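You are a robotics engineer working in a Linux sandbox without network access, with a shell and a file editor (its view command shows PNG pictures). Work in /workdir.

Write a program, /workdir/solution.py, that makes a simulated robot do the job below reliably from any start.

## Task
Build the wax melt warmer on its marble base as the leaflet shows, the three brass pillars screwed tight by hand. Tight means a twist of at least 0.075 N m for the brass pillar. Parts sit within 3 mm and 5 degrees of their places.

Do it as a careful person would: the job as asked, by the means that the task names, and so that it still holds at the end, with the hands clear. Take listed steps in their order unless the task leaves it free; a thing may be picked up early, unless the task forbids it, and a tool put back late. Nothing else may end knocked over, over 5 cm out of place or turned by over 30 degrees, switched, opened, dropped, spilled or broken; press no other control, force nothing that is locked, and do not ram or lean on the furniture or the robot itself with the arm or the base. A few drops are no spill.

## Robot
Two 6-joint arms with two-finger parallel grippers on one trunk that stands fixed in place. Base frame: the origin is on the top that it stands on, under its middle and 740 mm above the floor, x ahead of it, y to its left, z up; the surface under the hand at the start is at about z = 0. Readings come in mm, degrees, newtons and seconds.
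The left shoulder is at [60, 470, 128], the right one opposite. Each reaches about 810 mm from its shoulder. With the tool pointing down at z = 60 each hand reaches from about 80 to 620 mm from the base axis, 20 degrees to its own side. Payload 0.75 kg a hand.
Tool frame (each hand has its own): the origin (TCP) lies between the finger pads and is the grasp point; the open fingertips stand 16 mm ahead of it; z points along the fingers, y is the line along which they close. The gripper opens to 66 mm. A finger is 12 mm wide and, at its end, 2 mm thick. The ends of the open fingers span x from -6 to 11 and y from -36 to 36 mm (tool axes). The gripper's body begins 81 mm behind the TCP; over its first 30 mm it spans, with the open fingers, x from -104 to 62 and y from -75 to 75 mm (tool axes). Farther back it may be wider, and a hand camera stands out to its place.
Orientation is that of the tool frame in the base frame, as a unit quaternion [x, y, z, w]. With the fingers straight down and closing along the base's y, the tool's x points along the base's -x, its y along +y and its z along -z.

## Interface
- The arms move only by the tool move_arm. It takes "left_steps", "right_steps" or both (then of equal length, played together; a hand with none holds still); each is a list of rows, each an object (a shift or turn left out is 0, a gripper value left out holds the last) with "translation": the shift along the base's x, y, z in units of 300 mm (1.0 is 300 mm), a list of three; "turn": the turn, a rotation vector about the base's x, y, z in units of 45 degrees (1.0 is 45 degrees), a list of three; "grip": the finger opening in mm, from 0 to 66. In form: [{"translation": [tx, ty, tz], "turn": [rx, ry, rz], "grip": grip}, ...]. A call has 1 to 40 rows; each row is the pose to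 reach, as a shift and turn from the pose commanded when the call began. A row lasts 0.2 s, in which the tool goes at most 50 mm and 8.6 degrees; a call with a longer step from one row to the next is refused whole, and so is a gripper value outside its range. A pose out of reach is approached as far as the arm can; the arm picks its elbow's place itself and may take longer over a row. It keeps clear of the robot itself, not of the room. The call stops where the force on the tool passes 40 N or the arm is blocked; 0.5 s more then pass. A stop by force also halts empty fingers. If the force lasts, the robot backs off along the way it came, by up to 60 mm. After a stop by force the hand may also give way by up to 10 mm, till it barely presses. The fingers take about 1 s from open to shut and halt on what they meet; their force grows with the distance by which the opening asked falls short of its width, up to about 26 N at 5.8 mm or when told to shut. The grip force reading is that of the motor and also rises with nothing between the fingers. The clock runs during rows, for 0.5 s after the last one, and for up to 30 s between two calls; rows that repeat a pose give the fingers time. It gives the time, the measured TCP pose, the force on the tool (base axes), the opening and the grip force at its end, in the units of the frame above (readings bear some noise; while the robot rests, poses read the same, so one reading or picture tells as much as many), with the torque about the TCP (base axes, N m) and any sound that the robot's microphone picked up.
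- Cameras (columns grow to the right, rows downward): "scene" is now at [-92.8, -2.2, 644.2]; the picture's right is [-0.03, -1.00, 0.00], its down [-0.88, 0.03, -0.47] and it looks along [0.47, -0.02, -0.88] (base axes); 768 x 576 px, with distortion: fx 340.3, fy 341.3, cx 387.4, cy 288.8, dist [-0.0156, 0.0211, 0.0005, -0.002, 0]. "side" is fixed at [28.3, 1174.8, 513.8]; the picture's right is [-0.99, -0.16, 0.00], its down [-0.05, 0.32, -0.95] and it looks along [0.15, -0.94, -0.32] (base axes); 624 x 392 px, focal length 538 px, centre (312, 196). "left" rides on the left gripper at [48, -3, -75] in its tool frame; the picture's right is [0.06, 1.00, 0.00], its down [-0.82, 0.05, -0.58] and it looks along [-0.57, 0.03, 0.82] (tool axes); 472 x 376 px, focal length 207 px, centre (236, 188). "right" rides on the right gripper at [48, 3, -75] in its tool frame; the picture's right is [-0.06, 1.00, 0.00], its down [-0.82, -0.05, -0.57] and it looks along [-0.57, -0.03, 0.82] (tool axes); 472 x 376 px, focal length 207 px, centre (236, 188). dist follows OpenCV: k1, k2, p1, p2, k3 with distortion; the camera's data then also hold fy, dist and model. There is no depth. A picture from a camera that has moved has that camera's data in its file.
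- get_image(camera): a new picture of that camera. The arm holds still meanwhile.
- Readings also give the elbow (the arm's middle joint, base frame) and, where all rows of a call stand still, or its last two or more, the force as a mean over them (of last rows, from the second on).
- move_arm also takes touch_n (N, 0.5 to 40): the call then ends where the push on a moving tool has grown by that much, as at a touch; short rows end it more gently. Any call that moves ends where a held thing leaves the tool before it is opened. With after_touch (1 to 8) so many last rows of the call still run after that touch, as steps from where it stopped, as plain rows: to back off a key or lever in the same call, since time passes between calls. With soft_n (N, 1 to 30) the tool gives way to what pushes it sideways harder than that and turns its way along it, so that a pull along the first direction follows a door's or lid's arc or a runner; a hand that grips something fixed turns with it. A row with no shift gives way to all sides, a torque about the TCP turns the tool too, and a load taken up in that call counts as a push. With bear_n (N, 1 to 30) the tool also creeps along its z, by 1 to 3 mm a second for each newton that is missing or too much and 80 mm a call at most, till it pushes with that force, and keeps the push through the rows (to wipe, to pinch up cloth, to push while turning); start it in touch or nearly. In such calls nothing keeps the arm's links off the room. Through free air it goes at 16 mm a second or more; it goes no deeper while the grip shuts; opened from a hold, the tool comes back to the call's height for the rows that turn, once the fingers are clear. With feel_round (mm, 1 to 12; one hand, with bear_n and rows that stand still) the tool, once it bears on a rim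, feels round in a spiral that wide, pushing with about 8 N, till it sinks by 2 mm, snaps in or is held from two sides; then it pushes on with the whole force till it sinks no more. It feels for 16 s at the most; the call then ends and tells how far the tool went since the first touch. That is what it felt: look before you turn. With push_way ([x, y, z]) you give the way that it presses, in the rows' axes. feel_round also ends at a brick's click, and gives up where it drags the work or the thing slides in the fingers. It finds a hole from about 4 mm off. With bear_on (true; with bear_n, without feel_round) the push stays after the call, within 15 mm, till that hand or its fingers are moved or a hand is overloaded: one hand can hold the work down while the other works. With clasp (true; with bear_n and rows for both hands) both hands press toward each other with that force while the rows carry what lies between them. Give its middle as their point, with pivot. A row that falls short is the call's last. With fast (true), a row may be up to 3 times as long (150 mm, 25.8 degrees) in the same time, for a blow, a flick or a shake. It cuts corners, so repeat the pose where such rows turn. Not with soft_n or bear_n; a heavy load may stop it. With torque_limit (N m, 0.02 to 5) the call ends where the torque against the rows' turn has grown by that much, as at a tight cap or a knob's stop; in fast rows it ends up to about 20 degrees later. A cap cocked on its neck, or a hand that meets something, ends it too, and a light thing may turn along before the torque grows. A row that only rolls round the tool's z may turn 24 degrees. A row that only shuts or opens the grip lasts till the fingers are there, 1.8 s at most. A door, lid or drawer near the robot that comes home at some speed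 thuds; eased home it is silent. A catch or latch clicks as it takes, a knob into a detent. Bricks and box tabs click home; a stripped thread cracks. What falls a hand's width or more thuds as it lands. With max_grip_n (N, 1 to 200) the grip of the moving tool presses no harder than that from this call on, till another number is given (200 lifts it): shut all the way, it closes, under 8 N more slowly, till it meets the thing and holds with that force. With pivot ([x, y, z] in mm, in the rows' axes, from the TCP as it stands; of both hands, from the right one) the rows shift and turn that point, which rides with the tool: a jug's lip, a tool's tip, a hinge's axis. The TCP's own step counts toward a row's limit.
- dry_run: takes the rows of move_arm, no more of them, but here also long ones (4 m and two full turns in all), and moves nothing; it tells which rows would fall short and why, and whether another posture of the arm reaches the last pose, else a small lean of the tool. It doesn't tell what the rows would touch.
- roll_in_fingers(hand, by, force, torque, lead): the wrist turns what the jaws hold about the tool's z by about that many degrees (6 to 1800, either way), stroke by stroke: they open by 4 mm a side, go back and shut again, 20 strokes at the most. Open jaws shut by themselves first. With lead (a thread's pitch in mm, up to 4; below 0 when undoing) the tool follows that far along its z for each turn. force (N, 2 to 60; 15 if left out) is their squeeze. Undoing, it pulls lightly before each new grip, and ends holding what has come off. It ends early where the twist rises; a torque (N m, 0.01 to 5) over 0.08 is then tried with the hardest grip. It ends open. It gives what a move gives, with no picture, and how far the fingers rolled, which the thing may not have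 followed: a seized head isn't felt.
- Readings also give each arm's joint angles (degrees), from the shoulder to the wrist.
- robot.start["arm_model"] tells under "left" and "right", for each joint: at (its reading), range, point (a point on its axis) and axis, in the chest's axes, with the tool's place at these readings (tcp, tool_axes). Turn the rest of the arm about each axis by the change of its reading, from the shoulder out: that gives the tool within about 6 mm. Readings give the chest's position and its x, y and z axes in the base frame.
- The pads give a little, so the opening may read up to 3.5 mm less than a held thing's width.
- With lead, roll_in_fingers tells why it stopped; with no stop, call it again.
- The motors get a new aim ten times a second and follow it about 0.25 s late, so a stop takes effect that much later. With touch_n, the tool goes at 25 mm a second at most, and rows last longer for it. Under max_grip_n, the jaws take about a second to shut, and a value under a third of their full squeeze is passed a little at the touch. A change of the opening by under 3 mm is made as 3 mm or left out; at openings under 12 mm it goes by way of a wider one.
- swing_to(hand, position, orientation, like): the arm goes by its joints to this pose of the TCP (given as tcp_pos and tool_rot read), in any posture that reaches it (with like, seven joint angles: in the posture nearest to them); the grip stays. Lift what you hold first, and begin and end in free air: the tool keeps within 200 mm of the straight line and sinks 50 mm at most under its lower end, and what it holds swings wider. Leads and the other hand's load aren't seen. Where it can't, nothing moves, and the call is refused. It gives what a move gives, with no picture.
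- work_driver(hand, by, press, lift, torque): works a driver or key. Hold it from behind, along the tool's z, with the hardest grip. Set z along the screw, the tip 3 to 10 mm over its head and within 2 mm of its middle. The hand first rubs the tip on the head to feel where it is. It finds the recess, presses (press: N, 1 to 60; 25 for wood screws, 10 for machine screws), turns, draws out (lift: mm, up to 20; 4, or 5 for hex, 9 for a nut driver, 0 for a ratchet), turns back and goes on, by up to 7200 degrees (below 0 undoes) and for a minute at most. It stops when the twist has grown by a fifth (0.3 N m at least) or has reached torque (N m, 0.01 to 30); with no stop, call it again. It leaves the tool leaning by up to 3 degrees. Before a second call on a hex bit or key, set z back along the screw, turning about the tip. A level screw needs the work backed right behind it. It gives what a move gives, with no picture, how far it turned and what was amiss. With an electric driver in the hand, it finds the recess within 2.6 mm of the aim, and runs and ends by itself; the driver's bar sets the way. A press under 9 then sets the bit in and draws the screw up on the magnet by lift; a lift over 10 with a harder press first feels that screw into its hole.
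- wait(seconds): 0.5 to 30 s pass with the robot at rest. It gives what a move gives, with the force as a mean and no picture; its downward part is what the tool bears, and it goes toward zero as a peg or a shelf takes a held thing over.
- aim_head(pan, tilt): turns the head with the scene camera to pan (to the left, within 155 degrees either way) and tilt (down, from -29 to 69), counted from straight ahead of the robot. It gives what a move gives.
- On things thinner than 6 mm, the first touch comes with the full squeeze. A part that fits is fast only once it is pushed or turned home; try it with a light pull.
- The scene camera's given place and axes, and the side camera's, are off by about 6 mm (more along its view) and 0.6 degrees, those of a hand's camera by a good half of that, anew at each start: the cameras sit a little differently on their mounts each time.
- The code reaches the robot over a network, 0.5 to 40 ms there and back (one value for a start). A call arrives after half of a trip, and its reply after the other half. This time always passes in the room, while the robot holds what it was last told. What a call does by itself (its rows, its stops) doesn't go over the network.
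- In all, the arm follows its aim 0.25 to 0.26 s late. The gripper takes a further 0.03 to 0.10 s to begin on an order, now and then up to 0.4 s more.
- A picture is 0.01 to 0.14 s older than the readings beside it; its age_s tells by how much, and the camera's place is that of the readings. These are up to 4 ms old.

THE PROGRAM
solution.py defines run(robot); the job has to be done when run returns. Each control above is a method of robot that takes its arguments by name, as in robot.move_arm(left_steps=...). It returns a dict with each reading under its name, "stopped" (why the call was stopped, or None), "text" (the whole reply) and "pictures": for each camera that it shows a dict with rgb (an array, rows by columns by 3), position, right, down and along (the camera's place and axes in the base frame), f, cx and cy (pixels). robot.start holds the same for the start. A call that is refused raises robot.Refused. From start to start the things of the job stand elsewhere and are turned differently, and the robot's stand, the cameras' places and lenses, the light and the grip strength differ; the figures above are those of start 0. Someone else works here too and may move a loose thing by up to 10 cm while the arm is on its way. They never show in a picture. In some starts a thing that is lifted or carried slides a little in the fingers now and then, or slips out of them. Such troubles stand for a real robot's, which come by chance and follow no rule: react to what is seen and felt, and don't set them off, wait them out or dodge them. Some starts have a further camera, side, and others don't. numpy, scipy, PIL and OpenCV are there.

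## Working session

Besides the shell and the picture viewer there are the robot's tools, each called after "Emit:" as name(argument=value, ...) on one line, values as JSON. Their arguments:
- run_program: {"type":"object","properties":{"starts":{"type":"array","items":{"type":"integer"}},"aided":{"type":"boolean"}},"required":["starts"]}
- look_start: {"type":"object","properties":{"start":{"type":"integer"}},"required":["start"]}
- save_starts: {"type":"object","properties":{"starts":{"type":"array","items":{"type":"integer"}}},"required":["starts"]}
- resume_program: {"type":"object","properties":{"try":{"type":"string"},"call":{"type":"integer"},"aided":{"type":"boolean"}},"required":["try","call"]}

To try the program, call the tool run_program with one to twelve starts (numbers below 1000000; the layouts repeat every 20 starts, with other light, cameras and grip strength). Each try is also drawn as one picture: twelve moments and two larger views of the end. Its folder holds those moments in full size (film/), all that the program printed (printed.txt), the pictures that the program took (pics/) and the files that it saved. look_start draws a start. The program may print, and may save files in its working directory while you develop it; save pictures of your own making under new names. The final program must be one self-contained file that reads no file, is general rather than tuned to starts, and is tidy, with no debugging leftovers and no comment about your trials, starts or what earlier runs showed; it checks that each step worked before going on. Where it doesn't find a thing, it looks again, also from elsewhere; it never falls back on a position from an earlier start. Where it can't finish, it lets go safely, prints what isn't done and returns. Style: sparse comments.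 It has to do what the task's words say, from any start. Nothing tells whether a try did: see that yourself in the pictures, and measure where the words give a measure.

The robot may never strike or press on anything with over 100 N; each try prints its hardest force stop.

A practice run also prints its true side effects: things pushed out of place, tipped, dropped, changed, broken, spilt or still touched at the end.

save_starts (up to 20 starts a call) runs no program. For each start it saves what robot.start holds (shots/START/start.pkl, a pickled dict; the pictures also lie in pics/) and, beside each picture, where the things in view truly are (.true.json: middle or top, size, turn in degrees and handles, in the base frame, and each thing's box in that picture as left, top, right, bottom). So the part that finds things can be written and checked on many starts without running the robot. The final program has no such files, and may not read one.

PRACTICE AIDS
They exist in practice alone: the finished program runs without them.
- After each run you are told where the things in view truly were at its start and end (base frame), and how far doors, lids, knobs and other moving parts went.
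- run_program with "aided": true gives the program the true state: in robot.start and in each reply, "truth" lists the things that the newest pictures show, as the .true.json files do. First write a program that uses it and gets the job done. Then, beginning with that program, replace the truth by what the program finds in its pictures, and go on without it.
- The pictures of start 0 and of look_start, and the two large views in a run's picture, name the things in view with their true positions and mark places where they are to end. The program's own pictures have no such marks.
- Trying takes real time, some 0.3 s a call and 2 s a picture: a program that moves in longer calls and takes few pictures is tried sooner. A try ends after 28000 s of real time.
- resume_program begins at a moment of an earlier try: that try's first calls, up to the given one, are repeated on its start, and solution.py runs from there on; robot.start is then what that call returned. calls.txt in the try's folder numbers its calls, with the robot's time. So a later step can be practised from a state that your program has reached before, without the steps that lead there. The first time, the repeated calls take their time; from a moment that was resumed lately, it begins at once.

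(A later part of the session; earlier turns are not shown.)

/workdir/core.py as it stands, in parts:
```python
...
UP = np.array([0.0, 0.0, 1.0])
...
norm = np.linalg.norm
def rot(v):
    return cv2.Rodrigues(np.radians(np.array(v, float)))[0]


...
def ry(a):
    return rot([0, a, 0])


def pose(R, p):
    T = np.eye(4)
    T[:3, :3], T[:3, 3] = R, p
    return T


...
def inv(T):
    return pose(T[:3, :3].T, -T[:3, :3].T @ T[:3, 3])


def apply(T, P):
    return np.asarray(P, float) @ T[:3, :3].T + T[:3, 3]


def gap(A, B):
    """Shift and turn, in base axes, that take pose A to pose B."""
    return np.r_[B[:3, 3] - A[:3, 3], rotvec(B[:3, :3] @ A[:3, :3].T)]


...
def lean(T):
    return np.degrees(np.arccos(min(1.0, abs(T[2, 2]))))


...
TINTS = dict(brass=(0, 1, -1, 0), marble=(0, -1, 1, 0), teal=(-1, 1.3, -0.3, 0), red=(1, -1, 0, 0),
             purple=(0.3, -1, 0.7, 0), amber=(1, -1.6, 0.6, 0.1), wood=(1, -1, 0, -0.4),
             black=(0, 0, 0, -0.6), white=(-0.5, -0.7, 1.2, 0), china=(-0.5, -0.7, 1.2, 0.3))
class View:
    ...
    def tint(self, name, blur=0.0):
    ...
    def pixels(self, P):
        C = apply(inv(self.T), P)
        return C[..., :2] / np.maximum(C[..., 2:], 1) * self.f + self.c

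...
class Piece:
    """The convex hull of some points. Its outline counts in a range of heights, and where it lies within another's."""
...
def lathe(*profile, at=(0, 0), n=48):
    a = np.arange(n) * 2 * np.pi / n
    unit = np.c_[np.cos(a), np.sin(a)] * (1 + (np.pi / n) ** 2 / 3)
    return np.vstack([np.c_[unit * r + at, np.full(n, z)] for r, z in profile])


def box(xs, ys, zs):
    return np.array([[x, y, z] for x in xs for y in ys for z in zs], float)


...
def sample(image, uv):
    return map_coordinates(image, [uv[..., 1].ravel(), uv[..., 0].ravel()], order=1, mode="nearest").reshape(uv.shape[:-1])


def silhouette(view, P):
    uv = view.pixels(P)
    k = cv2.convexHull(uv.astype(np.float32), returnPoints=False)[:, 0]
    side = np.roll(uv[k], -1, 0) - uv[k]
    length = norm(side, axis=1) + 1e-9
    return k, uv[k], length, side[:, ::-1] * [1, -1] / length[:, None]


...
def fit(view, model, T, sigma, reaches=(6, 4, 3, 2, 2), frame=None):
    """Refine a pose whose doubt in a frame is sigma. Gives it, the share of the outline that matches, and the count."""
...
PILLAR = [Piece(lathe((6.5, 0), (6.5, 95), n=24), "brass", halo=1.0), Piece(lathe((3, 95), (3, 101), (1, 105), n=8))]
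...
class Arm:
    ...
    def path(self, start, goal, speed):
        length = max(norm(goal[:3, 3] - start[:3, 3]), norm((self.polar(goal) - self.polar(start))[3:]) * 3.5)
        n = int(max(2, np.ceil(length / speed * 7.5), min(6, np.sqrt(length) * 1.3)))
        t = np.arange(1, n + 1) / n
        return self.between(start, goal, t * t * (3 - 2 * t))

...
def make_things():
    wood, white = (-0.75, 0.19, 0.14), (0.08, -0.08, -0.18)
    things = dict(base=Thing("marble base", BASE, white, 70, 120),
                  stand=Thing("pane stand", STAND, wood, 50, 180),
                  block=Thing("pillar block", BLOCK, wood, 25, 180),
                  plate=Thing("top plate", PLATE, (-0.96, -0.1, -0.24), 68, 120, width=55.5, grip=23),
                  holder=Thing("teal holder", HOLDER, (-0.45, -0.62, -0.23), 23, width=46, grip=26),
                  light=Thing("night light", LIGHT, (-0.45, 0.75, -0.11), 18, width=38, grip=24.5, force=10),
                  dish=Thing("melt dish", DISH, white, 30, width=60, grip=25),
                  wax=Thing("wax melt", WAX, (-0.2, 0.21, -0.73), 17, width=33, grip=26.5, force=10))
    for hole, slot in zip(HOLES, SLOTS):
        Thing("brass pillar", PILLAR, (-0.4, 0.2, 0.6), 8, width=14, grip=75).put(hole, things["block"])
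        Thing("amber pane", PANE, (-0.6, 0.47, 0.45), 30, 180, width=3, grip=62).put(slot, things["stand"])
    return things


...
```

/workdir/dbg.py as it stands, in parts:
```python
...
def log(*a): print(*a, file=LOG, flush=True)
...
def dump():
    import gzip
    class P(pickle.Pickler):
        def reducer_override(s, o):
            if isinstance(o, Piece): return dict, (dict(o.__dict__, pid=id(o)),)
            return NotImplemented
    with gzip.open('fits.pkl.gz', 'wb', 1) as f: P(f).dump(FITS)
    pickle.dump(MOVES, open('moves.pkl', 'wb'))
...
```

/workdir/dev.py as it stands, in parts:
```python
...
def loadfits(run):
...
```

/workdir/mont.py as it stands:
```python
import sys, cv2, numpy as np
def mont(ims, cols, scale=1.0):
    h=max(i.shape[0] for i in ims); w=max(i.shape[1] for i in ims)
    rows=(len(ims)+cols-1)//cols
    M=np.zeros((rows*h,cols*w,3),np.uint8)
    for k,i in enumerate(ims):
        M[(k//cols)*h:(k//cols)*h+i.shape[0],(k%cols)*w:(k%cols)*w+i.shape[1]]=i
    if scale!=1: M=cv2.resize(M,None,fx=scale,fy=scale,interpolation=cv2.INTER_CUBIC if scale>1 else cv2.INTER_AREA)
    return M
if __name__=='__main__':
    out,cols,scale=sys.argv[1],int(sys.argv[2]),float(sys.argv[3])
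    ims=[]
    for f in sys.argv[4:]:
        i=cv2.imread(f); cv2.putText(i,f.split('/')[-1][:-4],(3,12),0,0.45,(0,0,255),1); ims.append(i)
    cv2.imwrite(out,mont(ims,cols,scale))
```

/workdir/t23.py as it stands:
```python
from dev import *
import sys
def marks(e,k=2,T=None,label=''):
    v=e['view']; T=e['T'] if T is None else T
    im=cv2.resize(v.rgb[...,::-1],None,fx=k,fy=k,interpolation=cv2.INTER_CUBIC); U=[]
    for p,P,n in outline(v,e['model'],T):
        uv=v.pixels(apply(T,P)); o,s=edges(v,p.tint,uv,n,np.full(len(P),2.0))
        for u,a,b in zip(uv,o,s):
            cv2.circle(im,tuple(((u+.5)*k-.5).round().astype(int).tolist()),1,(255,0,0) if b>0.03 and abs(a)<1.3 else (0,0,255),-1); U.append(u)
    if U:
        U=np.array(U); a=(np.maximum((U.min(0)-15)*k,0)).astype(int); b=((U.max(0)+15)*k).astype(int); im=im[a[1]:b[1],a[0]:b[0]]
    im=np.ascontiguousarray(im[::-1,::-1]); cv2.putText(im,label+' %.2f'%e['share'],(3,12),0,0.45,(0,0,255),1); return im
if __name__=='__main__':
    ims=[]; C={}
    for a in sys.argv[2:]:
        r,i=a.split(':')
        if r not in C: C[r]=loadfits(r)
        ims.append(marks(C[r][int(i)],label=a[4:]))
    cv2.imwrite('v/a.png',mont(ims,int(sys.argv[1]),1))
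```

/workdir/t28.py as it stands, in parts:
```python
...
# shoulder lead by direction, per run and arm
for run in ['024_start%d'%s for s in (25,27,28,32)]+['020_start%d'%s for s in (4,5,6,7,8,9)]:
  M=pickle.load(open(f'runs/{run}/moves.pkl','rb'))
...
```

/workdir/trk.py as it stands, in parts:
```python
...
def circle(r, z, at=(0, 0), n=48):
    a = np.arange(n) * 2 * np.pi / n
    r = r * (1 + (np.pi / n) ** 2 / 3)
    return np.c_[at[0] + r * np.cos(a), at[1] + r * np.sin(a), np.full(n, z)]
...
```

```bash
cd /workdir && cat > t29.py <<'EOF'
from t23 import *
import core
core.TINTS['shine']=(0,0,0,0.6)
E=[]
for run in ['024_start%d'%s for s in (25,27,28,32)]+['020_start%d'%s for s in (4,5,6,7,8,9)]:
    F=loadfits(run); last=None
    for i,e in enumerate(F):
        if e['who']=='in_hand' and e['name']=='brass pillar' and e['rgb'] is not last:
            last=e['rgb']; first=F[i-1]['name']=='pillar block'
            if first: L0=inv(e['frame'])@e['T0']; n=0
            n+=1
            if n<4: E.append((run[-2:]+':%d'%i,e,L0,first))
pickle.dump(E,open('/tmp/pil.pkl','wb'))
ims=[]
for lab,e,L0,first in E:
    if first:
        v=e['view']; T=e['frame']@L0; c=v.pixels(apply(T,[0,0,93])); k=3
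        x,y=int(c[0]),int(c[1]); im=cv2.copyMakeBorder(v.rgb[...,::-1],60,60,60,60,0)[y+20:y+100,x+30:x+90]
        im=cv2.resize(im,None,fx=k,fy=k,interpolation=cv2.INTER_CUBIC)
        for u in v.pixels(apply(T,lathe((6.5,95),n=16))): cv2.circle(im,(int((u[0]-x+30.5)*k),int((u[1]-y+40.5)*k)),1,(255,0,0),-1)
        im=np.ascontiguousarray(im[::-1,::-1]); cv2.putText(im,lab+' %d'%lean(L0),(3,12),0,0.45,(0,0,255),1); ims.append(im)
cv2.imwrite('v/a.png',mont(ims,9,1))
EOF
python3 t29.py
```

```text
(no output)
```

View /workdir/v/a.png

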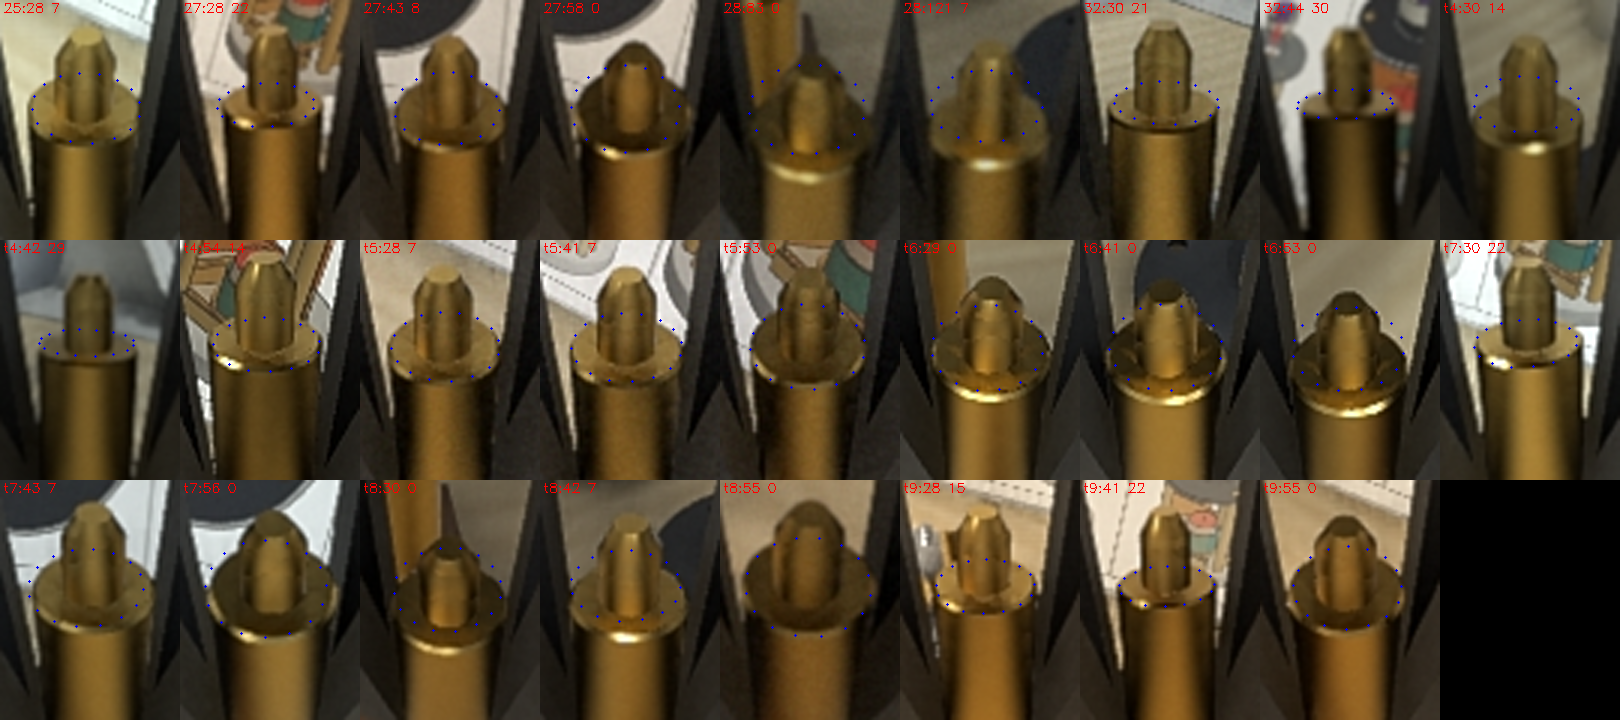

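```bash
cd /workdir && cat > t30.py <<'EOF'
from dev import *
import sys
np.set_printoptions(precision=1)
for run in sys.argv[1:]:
    F=loadfits(run); seq=[]
    for i,e in enumerate(F):
        if e['who']=='in_hand':
            if seq and seq[-1][1]['rgb'] is e['rgb']:
                continue
            seq.append((i,e))
    out=[]
    for (i,a),(j,b) in zip(seq,seq[1:]):
        if a['name']!=b['name'] or F[j-1]['name'] not in (a['name'],'marble base') or (F[j-1]['who']=='sight' and F[j-1]['name']==a['name']): continue
        # image shift of the thing's own pixels
        v=a['view']; m=np.zeros(v.rgb.shape[:2],np.uint8)
        P=np.vstack([p.P for p in a['model'] if p.tint]); 
        if 'pillar' in a['name']: P=lathe((6.5,85),(6.5,95),(3,105))
        cv2.fillConvexPoly(m,silhouette(v,apply(a['T'],P))[1].round().astype(np.int32),1)
        if 'pillar' not in a['name']: m=cv2.dilate(m,np.ones((5,5)))
        def G(x):
            g=np.log(cv2.GaussianBlur(x.astype(np.float32),(0,0),0.8)+12); return np.sqrt(np.sqrt((cv2.Sobel(g,-1,1,0)**2+cv2.Sobel(g,-1,0,1)**2).sum(2)))
        A,B=G(a['rgb']),G(b['rgb']); ys,xs=np.nonzero(m); k=(ys>26)&(ys<349)&(xs>4)&(xs<466); ys,xs=ys[k],xs[k]
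        if len(ys)<50: continue
        c=[np.corrcoef(A[ys,xs],B[ys+d,xs])[0,1] for d in range(-25,26)]
        out.append('%s%d:%d(%.1f)'%(a['name'].split()[-1][:3],j,np.argmax(c)-25,max(c)))
    print(run,' '.join(o for o in out if ':0(' not in o),'|',len(out))
EOF
python3 t30.py 024_start25 024_start27 024_start28 024_start32 020_start4 020_start5 020_start6 020_start7 020_start8 020_start9 018_start0 018_start18 019_start18
```

```text
024_start25  | 6
024_start27 pan81:1(0.7) pan105:-3(0.6) | 23
024_start28 lig26:-5(0.7) lig28:-1(0.9) | 34
024_start32  | 8
020_start4 pil43:-6(0.7) pan84:-4(0.6) | 23
020_start5 pan66:-1(0.8) | 22
020_start6 pan74:1(0.7) | 24
020_start7  | 16
020_start8 pil60:5(0.8) pil62:7(0.6) pan80:-1(0.7) | 24
020_start9 pan73:2(0.8) pan89:1(0.6) | 23
018_start0 pan70:1(0.7) | 16
018_start18 pan77:-1(0.6) pan79:1(0.9) pan84:-4(0.0) pan85:1(0.6) pan97:1(0.7) pan103:1(0.8) | 22
019_start18 pan9:3(0.1) pla38:-3(0.6) | 16
```

```bash
cd /workdir && cat > t31.py <<'EOF'
from dev import *
import sys
ims=[]
for a in sys.argv[1:]:
    r,j=a.split(':'); j=int(j); F=loadfits(r)
    i=max(k for k in range(j) if F[k]['who']=='in_hand' and F[k]['rgb'] is not F[j]['rgb'])
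    print(a,gap(inv(F[i]['frame'])@F[i]['T'],inv(F[j]['frame'])@F[j]['T']))
    for e in (F[i],F[j]):
        im=cv2.resize(e['rgb'][:,190:282,::-1],None,fx=2,fy=2,interpolation=cv2.INTER_CUBIC); im=np.ascontiguousarray(im[::-1,::-1])
        for y in range(0,752,40): im[y,::4]=(0,255,0)
        cv2.putText(im,a[4:],(3,12),0,0.45,(0,0,255),1); ims.append(im)
cv2.imwrite('v/a.png',mont(ims,len(ims),1))
EOF
python3 t31.py 020_start4:43 020_start4:84 024_start27:105 020_start9:73
```

```text
020_start4:43 [ 1.81 -0.66  0.98  0.42  1.07 -0.24]
020_start4:84 [ 2.37 -0.4   2.35  0.09  1.07 -0.2 ]
024_start27:105 [13.55 -1.14  0.27  0.04 12.62 -0.44]
020_start9:73 [-0.42 -0.09  1.75  0.21 -0.25 -0.07]
```

View /workdir/v/a.png

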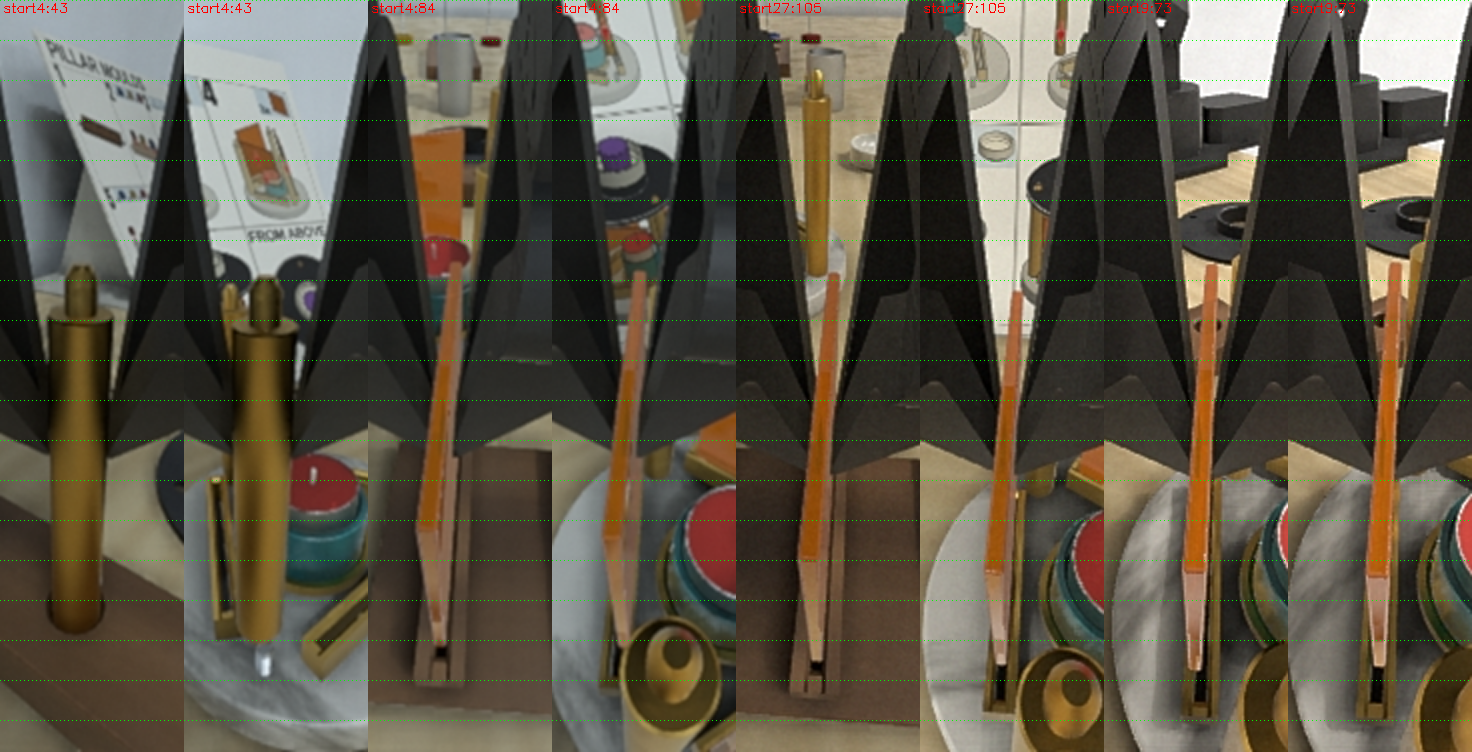

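```bash
cd /workdir && cat > t32.py <<'EOF'
from t23 import *
import core
core.TINTS['shine']=(0,0,0,0.6)
np.set_printoptions(precision=1)
E=pickle.load(open('/tmp/pil.pkl','rb'))
W=([1,0.5,3,0.4,2.5,0.4],(12,8,5,3,2,2))
def model(r,z,top):
    m=[Piece(lathe((6.5, 0), (6.5, 95), n=24), "brass", halo=1.0,heights=(-1,top)), PILLAR[1]]
    if r: m.append(Piece(lathe((r,z),n=24),'shine',solid=False,within=lathe((5.8,0),(5.8,88),n=24)))
    return m
def run(m,how,verbose=False):
    D=[];F=[]
    for lab,e,L0,first in E:
        e['view'].maps={}
        fr=e['frame']
        if first: L=L0
        T,sh,n=how(e['view'],m,fr@L,fr)
        up=L0[:3,:3].T; g=gap(L,inv(fr)@T); d=np.r_[up@g[:3],g[4]]
        (F if first else D).append(d); L=inv(fr)@T
        if verbose and (abs(d)>[1.5,1,1.5,1.5]).any(): print('   ',lab,first,d,round(sh,2),n)
    D,F=np.array(D),np.array(F)
    with np.printoptions(precision=2): print('first mean',F.mean(0),'std',F.std(0),'later rms',np.sqrt((D**2).mean(0)),'med',np.median(abs(D),0))
wide=lambda v,m,T,fr:fit(v,m,T,*W,fr)
if __name__=='__main__':
  for a in ((0,0,200),(7,94.2,200),(7,94.2,90),(7,93.6,90)):
    print(a); run(model(*a),wide,a[2]==90)
EOF
python3 t32.py
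```

```text
(0, 0, 200)
first mean [-0.08  0.93 -0.54  0.69] std [1.06 0.66 0.77 0.61] later rms [0.71 0.62 0.79 0.71] med [0.27 0.29 0.38 0.39]
(7, 94.2, 200)
first mean [-0.16  0.99 -0.4   0.77] std [1.06 0.63 1.13 0.51] later rms [0.68 0.65 0.91 0.66] med [0.28 0.21 0.36 0.38]
(7, 94.2, 90)
    25:28 True [-1.4  1.8  1.6  2.3] 0.81 63
    27:28 True [-0.9  0.9  1.8  0.7] 0.69 66
    27:44 False [ 0.6 -0.2  2.5  0.2] 0.72 53
    28:83 True [0.2 3.2 1.6 2. ] 0.6 40
    28:121 True [ 1.6  1.8 -3.7  1.6] 0.61 44
    28:130 False [ 0.  -1.2  0.3 -0.7] 0.81 58
    32:30 True [ 1.4  1.6 -0.2  1.5] 0.84 79
    32:45 False [ 1.5 -1.4 -0.9 -1.2] 0.78 73
    t4:30 True [ 0.9  0.5 -2.4  0.9] 0.88 76
    t4:43 False [ 0.4  1.  -1.8  1. ] 0.9 92
    t4:54 True [-1.7  1.9  1.5  1.7] 0.86 78
    t5:41 True [-1.7  0.8 -0.4  1.7] 0.84 65
    t6:41 True [ 1.7  0.2 -0.9  0.7] 0.94 62
    t6:53 True [ 1.   1.2 -3.2  0.6] 0.8 49
    t7:30 True [-1.4  1.1  2.1  0.7] 0.91 86
    t8:30 True [1.2 2.  1.7 1.5] 0.65 41
    t8:31 False [-1.1 -2.2 -2.6 -2.6] 0.88 50
    t8:42 True [ 1.9  1.4 -3.1  1.9] 0.76 58
    t9:28 True [-1.   1.6  2.3  1. ] 0.83 75
    t9:42 False [ 0.5  0.3  2.2 -0.6] 0.91 83
    t9:55 True [-1.3  1.2 -1.4  1.3] 0.69 42
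first mean [-0.21  1.05 -0.14  0.97] std [1.12 0.72 1.61 0.62] later rms [0.65 0.56 0.81 0.64] med [0.37 0.28 0.37 0.3 ]
(7, 93.6, 90)
    25:28 True [-1.5  1.9  2.   2.4] 0.81 64
    27:28 True [-1.1  1.   2.4  0.8] 0.67 63
    27:43 True [-1.2  1.  -0.1  1. ] 0.74 54
    27:44 False [ 0.6 -0.4  2.4  0.1] 0.77 57
    28:83 True [ 0.   2.3 -2.5  0.9] 0.7 45
    28:121 True [ 1.8  1.9 -3.4  1.8] 0.64 47
    28:130 False [-0.  -1.1  0.6 -0.9] 0.79 58
    32:30 True [1.8 1.9 0.8 1.8] 0.86 84
    32:45 False [ 1.5 -1.4 -0.9 -1.2] 0.78 73
    t4:30 True [ 1.1  0.7 -1.9  1.1] 0.87 76
    t4:43 False [ 0.4  1.  -1.8  1. ] 0.9 92
    t4:54 True [-1.9  2.1  2.   1.9] 0.83 77
    t5:41 True [-1.8  1.   0.2  1.8] 0.82 65
    t6:41 True [ 1.8  0.2 -0.5  0.9] 0.92 60
    t6:53 True [ 1.2  1.2 -2.9  0.8] 0.82 51
    t7:30 True [-1.7  1.2  2.5  0.9] 0.93 92
    t8:30 True [ 1.   1.1 -1.9  0.3] 0.76 44
    t8:31 False [-0.9 -1.2  0.9 -1.1] 0.88 49
    t8:42 True [ 1.9  1.8 -1.7  1.6] 0.77 61
    t9:28 True [-1.6  1.7  2.6  1.4] 0.79 72
    t9:41 True [-1.   1.5  2.4  0.8] 0.84 81
    t9:55 True [-1.4  1.3 -1.1  1.5] 0.7 45
    t9:56 False [ 1.  -0.5  1.7 -1.2] 0.73 47
first mean [-0.3   1.12  0.09  1.02] std [1.24 0.63 1.7  0.59] later rms [0.66 0.47 0.7  0.58] med [0.35 0.24 0.37 0.32]
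```

```bash
cd /workdir && cat > t33.py <<'EOF'
from t23 import *
import core,sys
core.TINTS['shine']=(0,0,0,0.6)
np.set_printoptions(precision=1)
PIL=[Piece(lathe((6.5, 0), (6.5, 95), n=24), "brass", halo=1.0), PILLAR[1],Piece(lathe((7,94.2),n=24),'shine',solid=False,within=lathe((5.8,0),(5.8,88),n=24))]
import os
if not os.path.exists('/tmp/second.pkl'):
  E=[]
  for run in ['024_start%d'%s for s in (25,27,28,32)]+['020_start%d'%s for s in (4,5,6,7,8,9)]:
    F=loadfits(run); last=None; n=9
    for i,e in enumerate(F):
        if e['who']=='in_hand' and e['rgb'] is not last:
            last=e['rgb']; first=F[i-1]['name'] in('pillar block','pane stand',e['name']) and F[i-1]['who']=='sight'
            if first: L0=inv(e['frame'])@e['T0']; n=0
            n+=1
            if n==2: E.append((run[-2:]+':%d'%i,e,L0))
  pickle.dump(E,open('/tmp/second.pkl','wb'))
E=pickle.load(open('/tmp/second.pkl','rb'))
rng=np.random.default_rng(0)
SIG=[1,0.5,2.5,0.4,2,0.4]; R=(12,8,5,3,2,2)
def multi(v,m,T0,fr,starts,margin):
    best=None
    for z,turn in starts:
        st=fr@pose(ry(turn),UP*z)@inv(fr)@T0
        T,sh,n=fit(v,m,st,SIG,R,fr)
        if best is None or n>best[2]*margin: best=(T,sh,n)
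    return best
for name in sys.argv[1:]:
  res={k:[] for k in 'abc'}
  for lab,e,L0 in E:
    if name not in e['name']: continue
    v,fr=e['view'],e['frame']; m=PIL if name=='pillar' else e['model']
    T1,sh1,n1=multi(v,m,fr@L0,fr,[(0,0),(3,0)],1.05)
    tip=np.array([np.sign((inv(fr)@T1)[0,0])*33.7*(name=='pane'),0,0])
    if name in('pillar','pane'): print(lab,gap(L0,inv(fr)@T1),'%.2f'%sh1,n1)
    for k in range(3):
        d=np.r_[rng.uniform(-1,1),0,-rng.uniform(0,6),0,rng.uniform(-3,3),0]
        T0=fr@pose(rot(d[3:]),d[:3])@inv(fr)@T1
        for key,st,mg in (('a',[(0,0)],1),('b',[(0,0),(4,0)],1.05),('c',[(0,0),(4,0),(2,4),(2,-4),(8,0)],1.05)):
            T,sh,n=multi(v,m,T0,fr,st,mg); g=apply(T,tip)-apply(T1,tip); res[key].append((norm(g[:2]),g[2],sh))
  for k,r in res.items():
    r=np.array(r); print(name,k,'lateral',np.percentile(r[:,0],[50,90,97,100]),'z',np.percentile(r[:,1],[0,3,10,50,90,97,100]),'share of bad',r[(r[:,0]>1.5)|(abs(r[:,1])>2.5),2].round(2).tolist())
EOF
time python3 t33.py pillar pane
```

```text
25:29 [ 0.2  0.6 -0.5 -0.5  0.2  0.1] 0.68 62
27:29 [-0.6  0.9  0.1 -0.9 -0.4  0.4] 0.89 92
27:44 [-0.1 -0.2  0.3  0.1  0.  -0. ] 0.71 60
27:59 [ 0.6  0.2  0.3 -0.6  0.2 -0. ] 0.65 48
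28:92 [ 0.8 -0.   2.3 -0.2 -0.2 -0. ] 0.60 47
28:130 [ 2.   0.6  2.  -0.5  0.4  0.1] 0.79 72
32:31 [ 0.9 -0.8  0.2  0.6  0.4 -0.2] 0.84 91
32:45 [-0.4  1.1  4.7 -0.8 -0.6  0.5] 0.86 86
t4:31 [ 0.4 -0.2  2.5 -0.1  0.2  0. ] 0.91 88
t4:43 [ 1.6 -0.6  1.7  0.4  0.6 -0.2] 0.83 95
t4:55 [ 1.4  0.  -1.2  0.2  1.4 -0. ] 0.82 86
t5:29 [ 0.1 -0.4  0.1  0.4  0.1 -0.1] 0.75 67
t5:42 [ 0.3 -0.2  0.5  0.2  0.3 -0. ] 0.85 77
t5:54 [-1.1  0.4  0.6 -0.2 -0.1  0. ] 0.77 59
t6:30 [ 0.8  0.1  0.1 -0.4  0.2 -0. ] 0.94 75
t6:42 [ 0.6 -0.8  0.6  0.4 -0.  -0. ] 0.93 74
t6:54 [ 1.3 -0.1  1.7 -0.  -0.1  0. ] 0.86 67
t7:31 [-0.3  0.5 -1.9 -0.4  0.   0.2] 0.84 91
t7:44 [ 0.2  0.7 -0.1 -0.6  0.1  0.1] 0.71 63
t7:57 [ 0.6  0.3 -0.2 -0.5  0.1 -0. ] 0.67 54
t8:31 [-0.3 -0.   1.5 -0.2 -1.  -0. ] 0.83 59
t8:43 [ 1.6  0.3  1.1 -0.5  0.4  0.1] 0.88 81
t8:56 [ 0.  -0.5 -0.4  0.4  0.1 -0. ] 0.66 56
t9:29 [ 0.   0.6 -2.2 -0.3  0.   0.1] 0.73 74
t9:42 [-0.5  1.  -1.8 -0.5 -0.2  0.2] 0.83 86
t9:56 [ 0.5  0.3  0.6 -0.1  0.4  0. ] 0.82 62
pillar a lateral [0.5 1.5 2.4 3.6] z [-0.7 -0.2  0.2  1.1  4.1  5.9  6.3] share of bad [0.67, 0.45, 0.66, 0.75, 0.85, 0.8, 0.76, 0.76, 0.71, 0.62, 0.58, 0.75, 0.69, 0.59, 0.55, 0.53, 0.65]
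pillar b lateral [0.4 1.1 1.6 2.5] z [-1.3 -0.5  0.   0.8  2.4  4.4  6.3] share of bad [0.67, 0.85, 0.8, 0.76, 0.71, 0.69, 0.59, 0.55]
pillar c lateral [0.4 1.  1.4 2.5] z [-1.3 -0.8 -0.   0.7  2.   3.4  6. ] share of bad [0.67, 0.85, 0.8, 0.71, 0.59]
27:81 [ 1.8 -0.2 -1.   0.   0.9  0.3] 0.77 87
27:105 [ 2.7 -0.4  3.4  0.1  1.  -0.1] 0.78 85
27:113 [ 1.  -0.2 -0.9  0.3  0.4 -0.3] 0.96 109
t4:68 [ 0.8 -0.7 -0.4  0.6 -0.1 -0. ] 0.94 102
t4:76 [ 1.9 -0.9 -1.5  0.6  0.2  0.1] 0.96 107
t4:84 [ 1.7 -0.7  2.   0.3  0.  -0.2] 0.88 92
t5:66 [ 1.7 -0.4 -0.   0.1  0.1 -0. ] 0.80 91
t5:74 [ 2.3 -0.3 -0.6  0.2  0.3 -0.2] 0.85 100
t5:82 [ 2.  -0.3 -0.8  0.2  0.5  0.3] 0.74 87
t6:66 [ 1.  -1.   0.1  0.7  0.5 -0.3] 0.89 100
t6:74 [ 1.1 -0.7 -1.2  0.3  0.4 -0.4] 0.88 99
t6:82 [ 1.7 -0.8 -0.8  0.6  0.6 -0.5] 0.88 99
t7:69 [ 1.9  0.3 -0.5 -0.2  1.1  0.1] 0.97 112
t7:77 [ 1.7  0.2 -1.  -0.1  1.3 -0.3] 0.98 111
t7:85 [ 1.9  0.  -0.7  0.1  1.1 -0.2] 0.97 112
t8:72 [ 1.7 -0.4 -0.9  0.3  0.4 -0.3] 0.91 106
t8:80 [-0.   0.2 -0.1 -0.  -0.4  0.2] 0.77 89
t8:88 [ 1.  -0.2 -0.1  0.1  0.7 -0.4] 0.64 74
t9:69 [ 0.5  0.1 -1.7 -0.   0.1  0. ] 0.84 118
t9:79 [ 0.6 -0.2 -1.   0.1 -0.1 -0.5] 0.83 116
t9:87 [ 0.8  0.3  0.3  0.   0.2 -0.1] 0.81 114
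pane a lateral [0.5 2.8 3.2 4. ] z [-1.3 -0.6 -0.2  0.3  2.2  3.1  3.6] share of bad [0.78, 0.74, 0.91, 0.92, 0.96, 0.97, 0.86, 0.85, 0.88, 0.83, 0.74, 0.82, 0.97, 0.78, 0.76, 0.87, 0.88, 0.82, 0.83]
pane b lateral [0.5 2.8 3.2 4. ] z [-1.3 -0.6 -0.2  0.3  2.2  3.1  3.6] share of bad [0.78, 0.74, 0.91, 0.92, 0.96, 0.97, 0.86, 0.85, 0.88, 0.83, 0.74, 0.82, 0.97, 0.78, 0.76, 0.87, 0.88, 0.82, 0.83]
pane c lateral [0.5 2.8 3.4 5.7] z [-6.2 -1.7 -0.4  0.3  2.3  3.5  4.7] share of bad [0.78, 0.74, 0.91, 0.92, 0.96, 0.97, 0.86, 0.85, 0.88, 0.83, 0.74, 0.88, 0.85, 0.82, 0.97, 0.78, 0.76, 0.87, 0.9, 0.82, 0.83]
real	0m16.589s
user	0m16.524s
sys	0m0.256s
```

```bash
cd /workdir && cat > t34.py <<'EOF'
from dev import *
E=pickle.load(open('/tmp/pil.pkl','rb'))
np.set_printoptions(precision=2)
def G(x,b=0.8):
    g=np.log(cv2.GaussianBlur(x.astype(np.float32),(0,0),b).mean(2)+12); return np.hypot(*np.gradient(g))**0.5
out=[]
for lab,e,L0,first in E:
    v=e['view']; T=e['frame']@L0
    if first:
        A=G(v.rgb); side=v.T[:3,0]; 
        S=np.array([[y,z] for z in np.arange(85,106,0.5) for y in np.arange(-6,6.1,0.5) if z<97 or abs(y)<3])
        ref=sample(A,v.pixels(apply(T,np.outer(S[:,1],UP))+np.outer(S[:,0],side))); continue
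    B=G(v.rgb); dz=np.arange(-4,12.1,0.25); side=v.T[:3,0]
    c=np.array([np.corrcoef(ref,sample(B,v.pixels(apply(T,np.outer(S[:,1]-d,UP))+np.outer(S[:,0],side))))[0,1] for d in dz])
    i=np.argmax(c); out.append('%s %.1f(%.2f/%.2f)'%(lab,dz[i],c[i],c[abs(dz-dz[i])>1.5].max()))
print(' | '.join(out))
EOF
python3 t34.py
```

```text
25:29 0.0(0.78/0.37) | 25:37 0.0(0.80/0.34) | 27:29 0.0(0.90/0.57) | 27:31 0.0(0.90/0.56) | 27:44 0.0(0.67/0.33) | 27:46 0.0(0.72/0.37) | 27:59 0.0(0.86/0.43) | 27:61 0.0(0.86/0.44) | 28:92 0.2(0.77/0.36) | 28:102 0.0(0.74/0.41) | 28:130 0.0(0.57/0.24) | 28:132 0.0(0.73/0.31) | 32:31 0.0(0.85/0.22) | 32:33 0.0(0.67/0.22) | 32:45 0.0(0.85/0.56) | 32:47 0.0(0.87/0.59) | t4:31 0.0(0.69/0.29) | t4:33 0.0(0.75/0.30) | t4:43 2.5(0.71/0.30) | t4:45 2.5(0.75/0.31) | t4:55 0.0(0.66/0.25) | t4:57 0.0(0.78/0.24) | t5:29 0.0(0.86/0.40) | t5:31 0.0(0.87/0.39) | t5:42 0.0(0.82/0.29) | t5:44 0.0(0.85/0.34) | t5:54 0.0(0.79/0.36) | t5:56 0.0(0.78/0.33) | t6:30 0.0(0.72/0.33) | t6:32 0.0(0.69/0.30) | t6:42 0.0(0.72/0.34) | t6:44 0.0(0.72/0.33) | t6:54 0.0(0.91/0.18) | t6:56 0.0(0.86/0.20) | t7:31 0.0(0.94/0.42) | t7:33 0.0(0.94/0.41) | t7:44 0.0(0.72/0.38) | t7:46 0.0(0.75/0.38) | t7:57 0.0(0.85/0.38) | t7:59 0.0(0.84/0.37) | t8:31 0.0(0.76/0.36) | t8:33 -0.2(0.76/0.42) | t8:43 0.0(0.78/0.26) | t8:45 0.0(0.80/0.31) | t8:56 0.0(0.89/0.43) | t8:58 0.0(0.88/0.42) | t9:29 0.0(0.88/0.38) | t9:31 0.0(0.88/0.38) | t9:42 0.0(0.85/0.26) | t9:44 0.0(0.89/0.26) | t9:56 0.0(0.86/0.30) | t9:58 0.0(0.87/0.24)
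```

```bash
cd /workdir && cat > t35.py <<'EOF'
from dev import *
import os
if not os.path.exists('/tmp/pan.pkl'):
  E=[]
  for run in ['024_start27','018_start0','018_start18']+['020_start%d'%s for s in (4,5,6,7,8,9)]:
    F=loadfits(run); last=None
    for i,e in enumerate(F):
        if e['who']=='in_hand' and e['name']=='amber pane' and e['rgb'] is not last:
            last=e['rgb']; first=F[i-1]['name']=='pane stand' or F[i-1]['sigma'][0]==5
            if first: L0=inv(e['frame'])@e['T0']; n=0
            n+=1
            if n<4: E.append((run[-2:]+':%d'%i,e,L0,first))
  pickle.dump(E,open('/tmp/pan.pkl','wb'))
def G(x,b=0.8):
    g=np.log(cv2.GaussianBlur(x.astype(np.float32),(0,0),b).mean(2)+12); return np.hypot(*np.gradient(g))**0.5
def test(E,S,f):
  out=[]
  for lab,e,L0,first in E:
    v=e['view']; T=e['frame']@L0
    if first: ref=sample(f(v),v.pixels(apply(T,S))); continue
    B=f(v); dz=np.arange(-4,12.1,0.25)
    c=np.array([np.corrcoef(ref,sample(B,v.pixels(apply(T,S-d*UP))))[0,1] for d in dz])
    i=np.argmax(c); out.append((lab,dz[i],c[i],c[abs(dz-dz[i])>1.5].max()))
  print(' | '.join('%s %.1f(%.2f/%.2f)'%o for o in out if abs(o[1])>0.3),'|| margin',np.percentile([o[2]-o[3] for o in out],[0,10,50]).round(2),'peak',np.percentile([o[2] for o in out],[0,10,50]).round(2),len(out))
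E=pickle.load(open('/tmp/pan.pkl','rb'))
xs=np.arange(27,39,0.4)
for f in (lambda v:G(v.rgb), lambda v:np.hypot(*np.gradient(v.tint('amber')))**0.5, lambda v:v.tint('amber')):
    test(E,box(np.r_[-xs,xs],(-1.5,-.75,0,.75,1.5),(76,)),f)
E=pickle.load(open('/tmp/pil.pkl','rb'))
test(E,lathe(*[(r,z) for z in range(86,105) for r in (1,2.5,4,5.5) if r<3 or z<96],n=10),lambda v:G(v.rgb))
EOF
python3 t35.py
```

```text
27:105 9.2(0.37/0.34) | 27:107 6.2(0.38/0.32) | 27:113 1.2(0.79/0.74) | 27:115 1.2(0.80/0.75) | t0:66 2.0(0.51/0.48) | t0:68 1.2(0.70/0.64) | 18:77 -2.8(0.73/0.73) | 18:85 -4.0(0.43/0.35) | 18:93 6.8(0.43/0.43) | 18:95 7.5(0.48/0.47) | t4:68 0.5(0.52/0.47) | t4:70 0.8(0.49/0.45) | t4:76 -0.8(0.32/0.22) | t4:78 -0.5(0.49/0.26) | t4:84 3.0(0.44/0.30) | t4:86 2.8(0.62/0.42) | t5:66 2.5(0.65/0.60) | t5:68 2.0(0.62/0.59) | t5:76 0.8(0.64/0.61) | t6:66 0.5(0.60/0.45) | t6:68 0.5(0.51/0.44) | t6:82 2.5(0.76/0.69) | t6:84 2.5(0.77/0.72) | t7:79 10.0(0.47/0.46) | t7:85 -4.0(0.78/0.75) | t7:87 -4.0(0.87/0.85) | t8:80 5.2(0.69/0.68) | t8:82 1.2(0.83/0.77) | t8:90 -1.2(0.39/0.38) | t9:71 -1.8(0.76/0.63) | t9:79 2.2(0.52/0.52) | t9:87 0.5(0.64/0.52) || margin [0.   0.01 0.06] peak [0.32 0.42 0.64] 50
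27:105 5.5(0.89/0.71) | 27:107 5.8(0.91/0.68) | 27:113 1.5(0.86/0.77) | 27:115 1.5(0.84/0.69) | t0:66 -2.8(0.71/0.69) | t0:68 2.5(0.76/0.72) | 18:85 -0.5(0.77/0.74) | 18:87 -0.5(0.83/0.82) | 18:95 -0.5(0.77/0.46) | t4:76 -1.2(0.83/0.60) | t4:78 -1.0(0.83/0.52) | t4:84 2.5(0.81/0.65) | t4:86 2.0(0.78/0.69) | t5:66 1.0(0.80/0.68) | t5:68 1.0(0.79/0.67) | t5:74 1.0(0.89/0.70) | t5:76 1.0(0.87/0.70) | t6:74 0.8(0.86/0.73) | t6:76 0.8(0.89/0.74) | t6:82 4.2(0.80/0.78) | t6:84 4.2(0.78/0.78) | t8:80 1.2(0.92/0.79) | t8:82 1.2(0.91/0.79) | t8:88 0.5(0.77/0.71) | t9:69 -0.8(0.74/0.61) | t9:71 -0.5(0.85/0.62) | t9:79 0.5(0.61/0.50) | t9:81 9.0(0.67/0.66) | t9:87 2.5(0.50/0.45) | t9:89 2.0(0.43/0.32) || margin [0.   0.03 0.17] peak [0.43 0.67 0.83] 50
27:105 5.2(0.96/0.86) | 27:107 5.2(0.96/0.86) | 27:113 -0.5(0.66/0.64) | 27:115 -0.8(0.66/0.60) | t0:66 -3.0(0.91/0.88) | 18:87 1.2(0.92/0.90) | t4:68 -0.5(0.95/0.82) | t4:70 -0.8(0.91/0.84) | t4:76 -1.0(0.95/0.82) | t4:78 -0.8(0.96/0.85) | t4:84 -3.8(0.89/0.66) | t4:86 12.0(0.52/0.50) | t5:74 0.5(0.97/0.83) | t5:76 0.5(0.95/0.84) | t7:85 12.0(0.64/0.60) | t7:87 3.5(0.61/0.61) | t9:81 -0.5(0.83/0.73) | t9:87 3.5(0.55/0.53) | t9:89 3.5(0.50/0.47) || margin [0.   0.02 0.12] peak [0.5  0.66 0.92] 50
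t4:43 2.5(0.81/0.50) | t4:45 2.5(0.85/0.50) || margin [0.22 0.29 0.46] peak [0.57 0.66 0.81] 52
```

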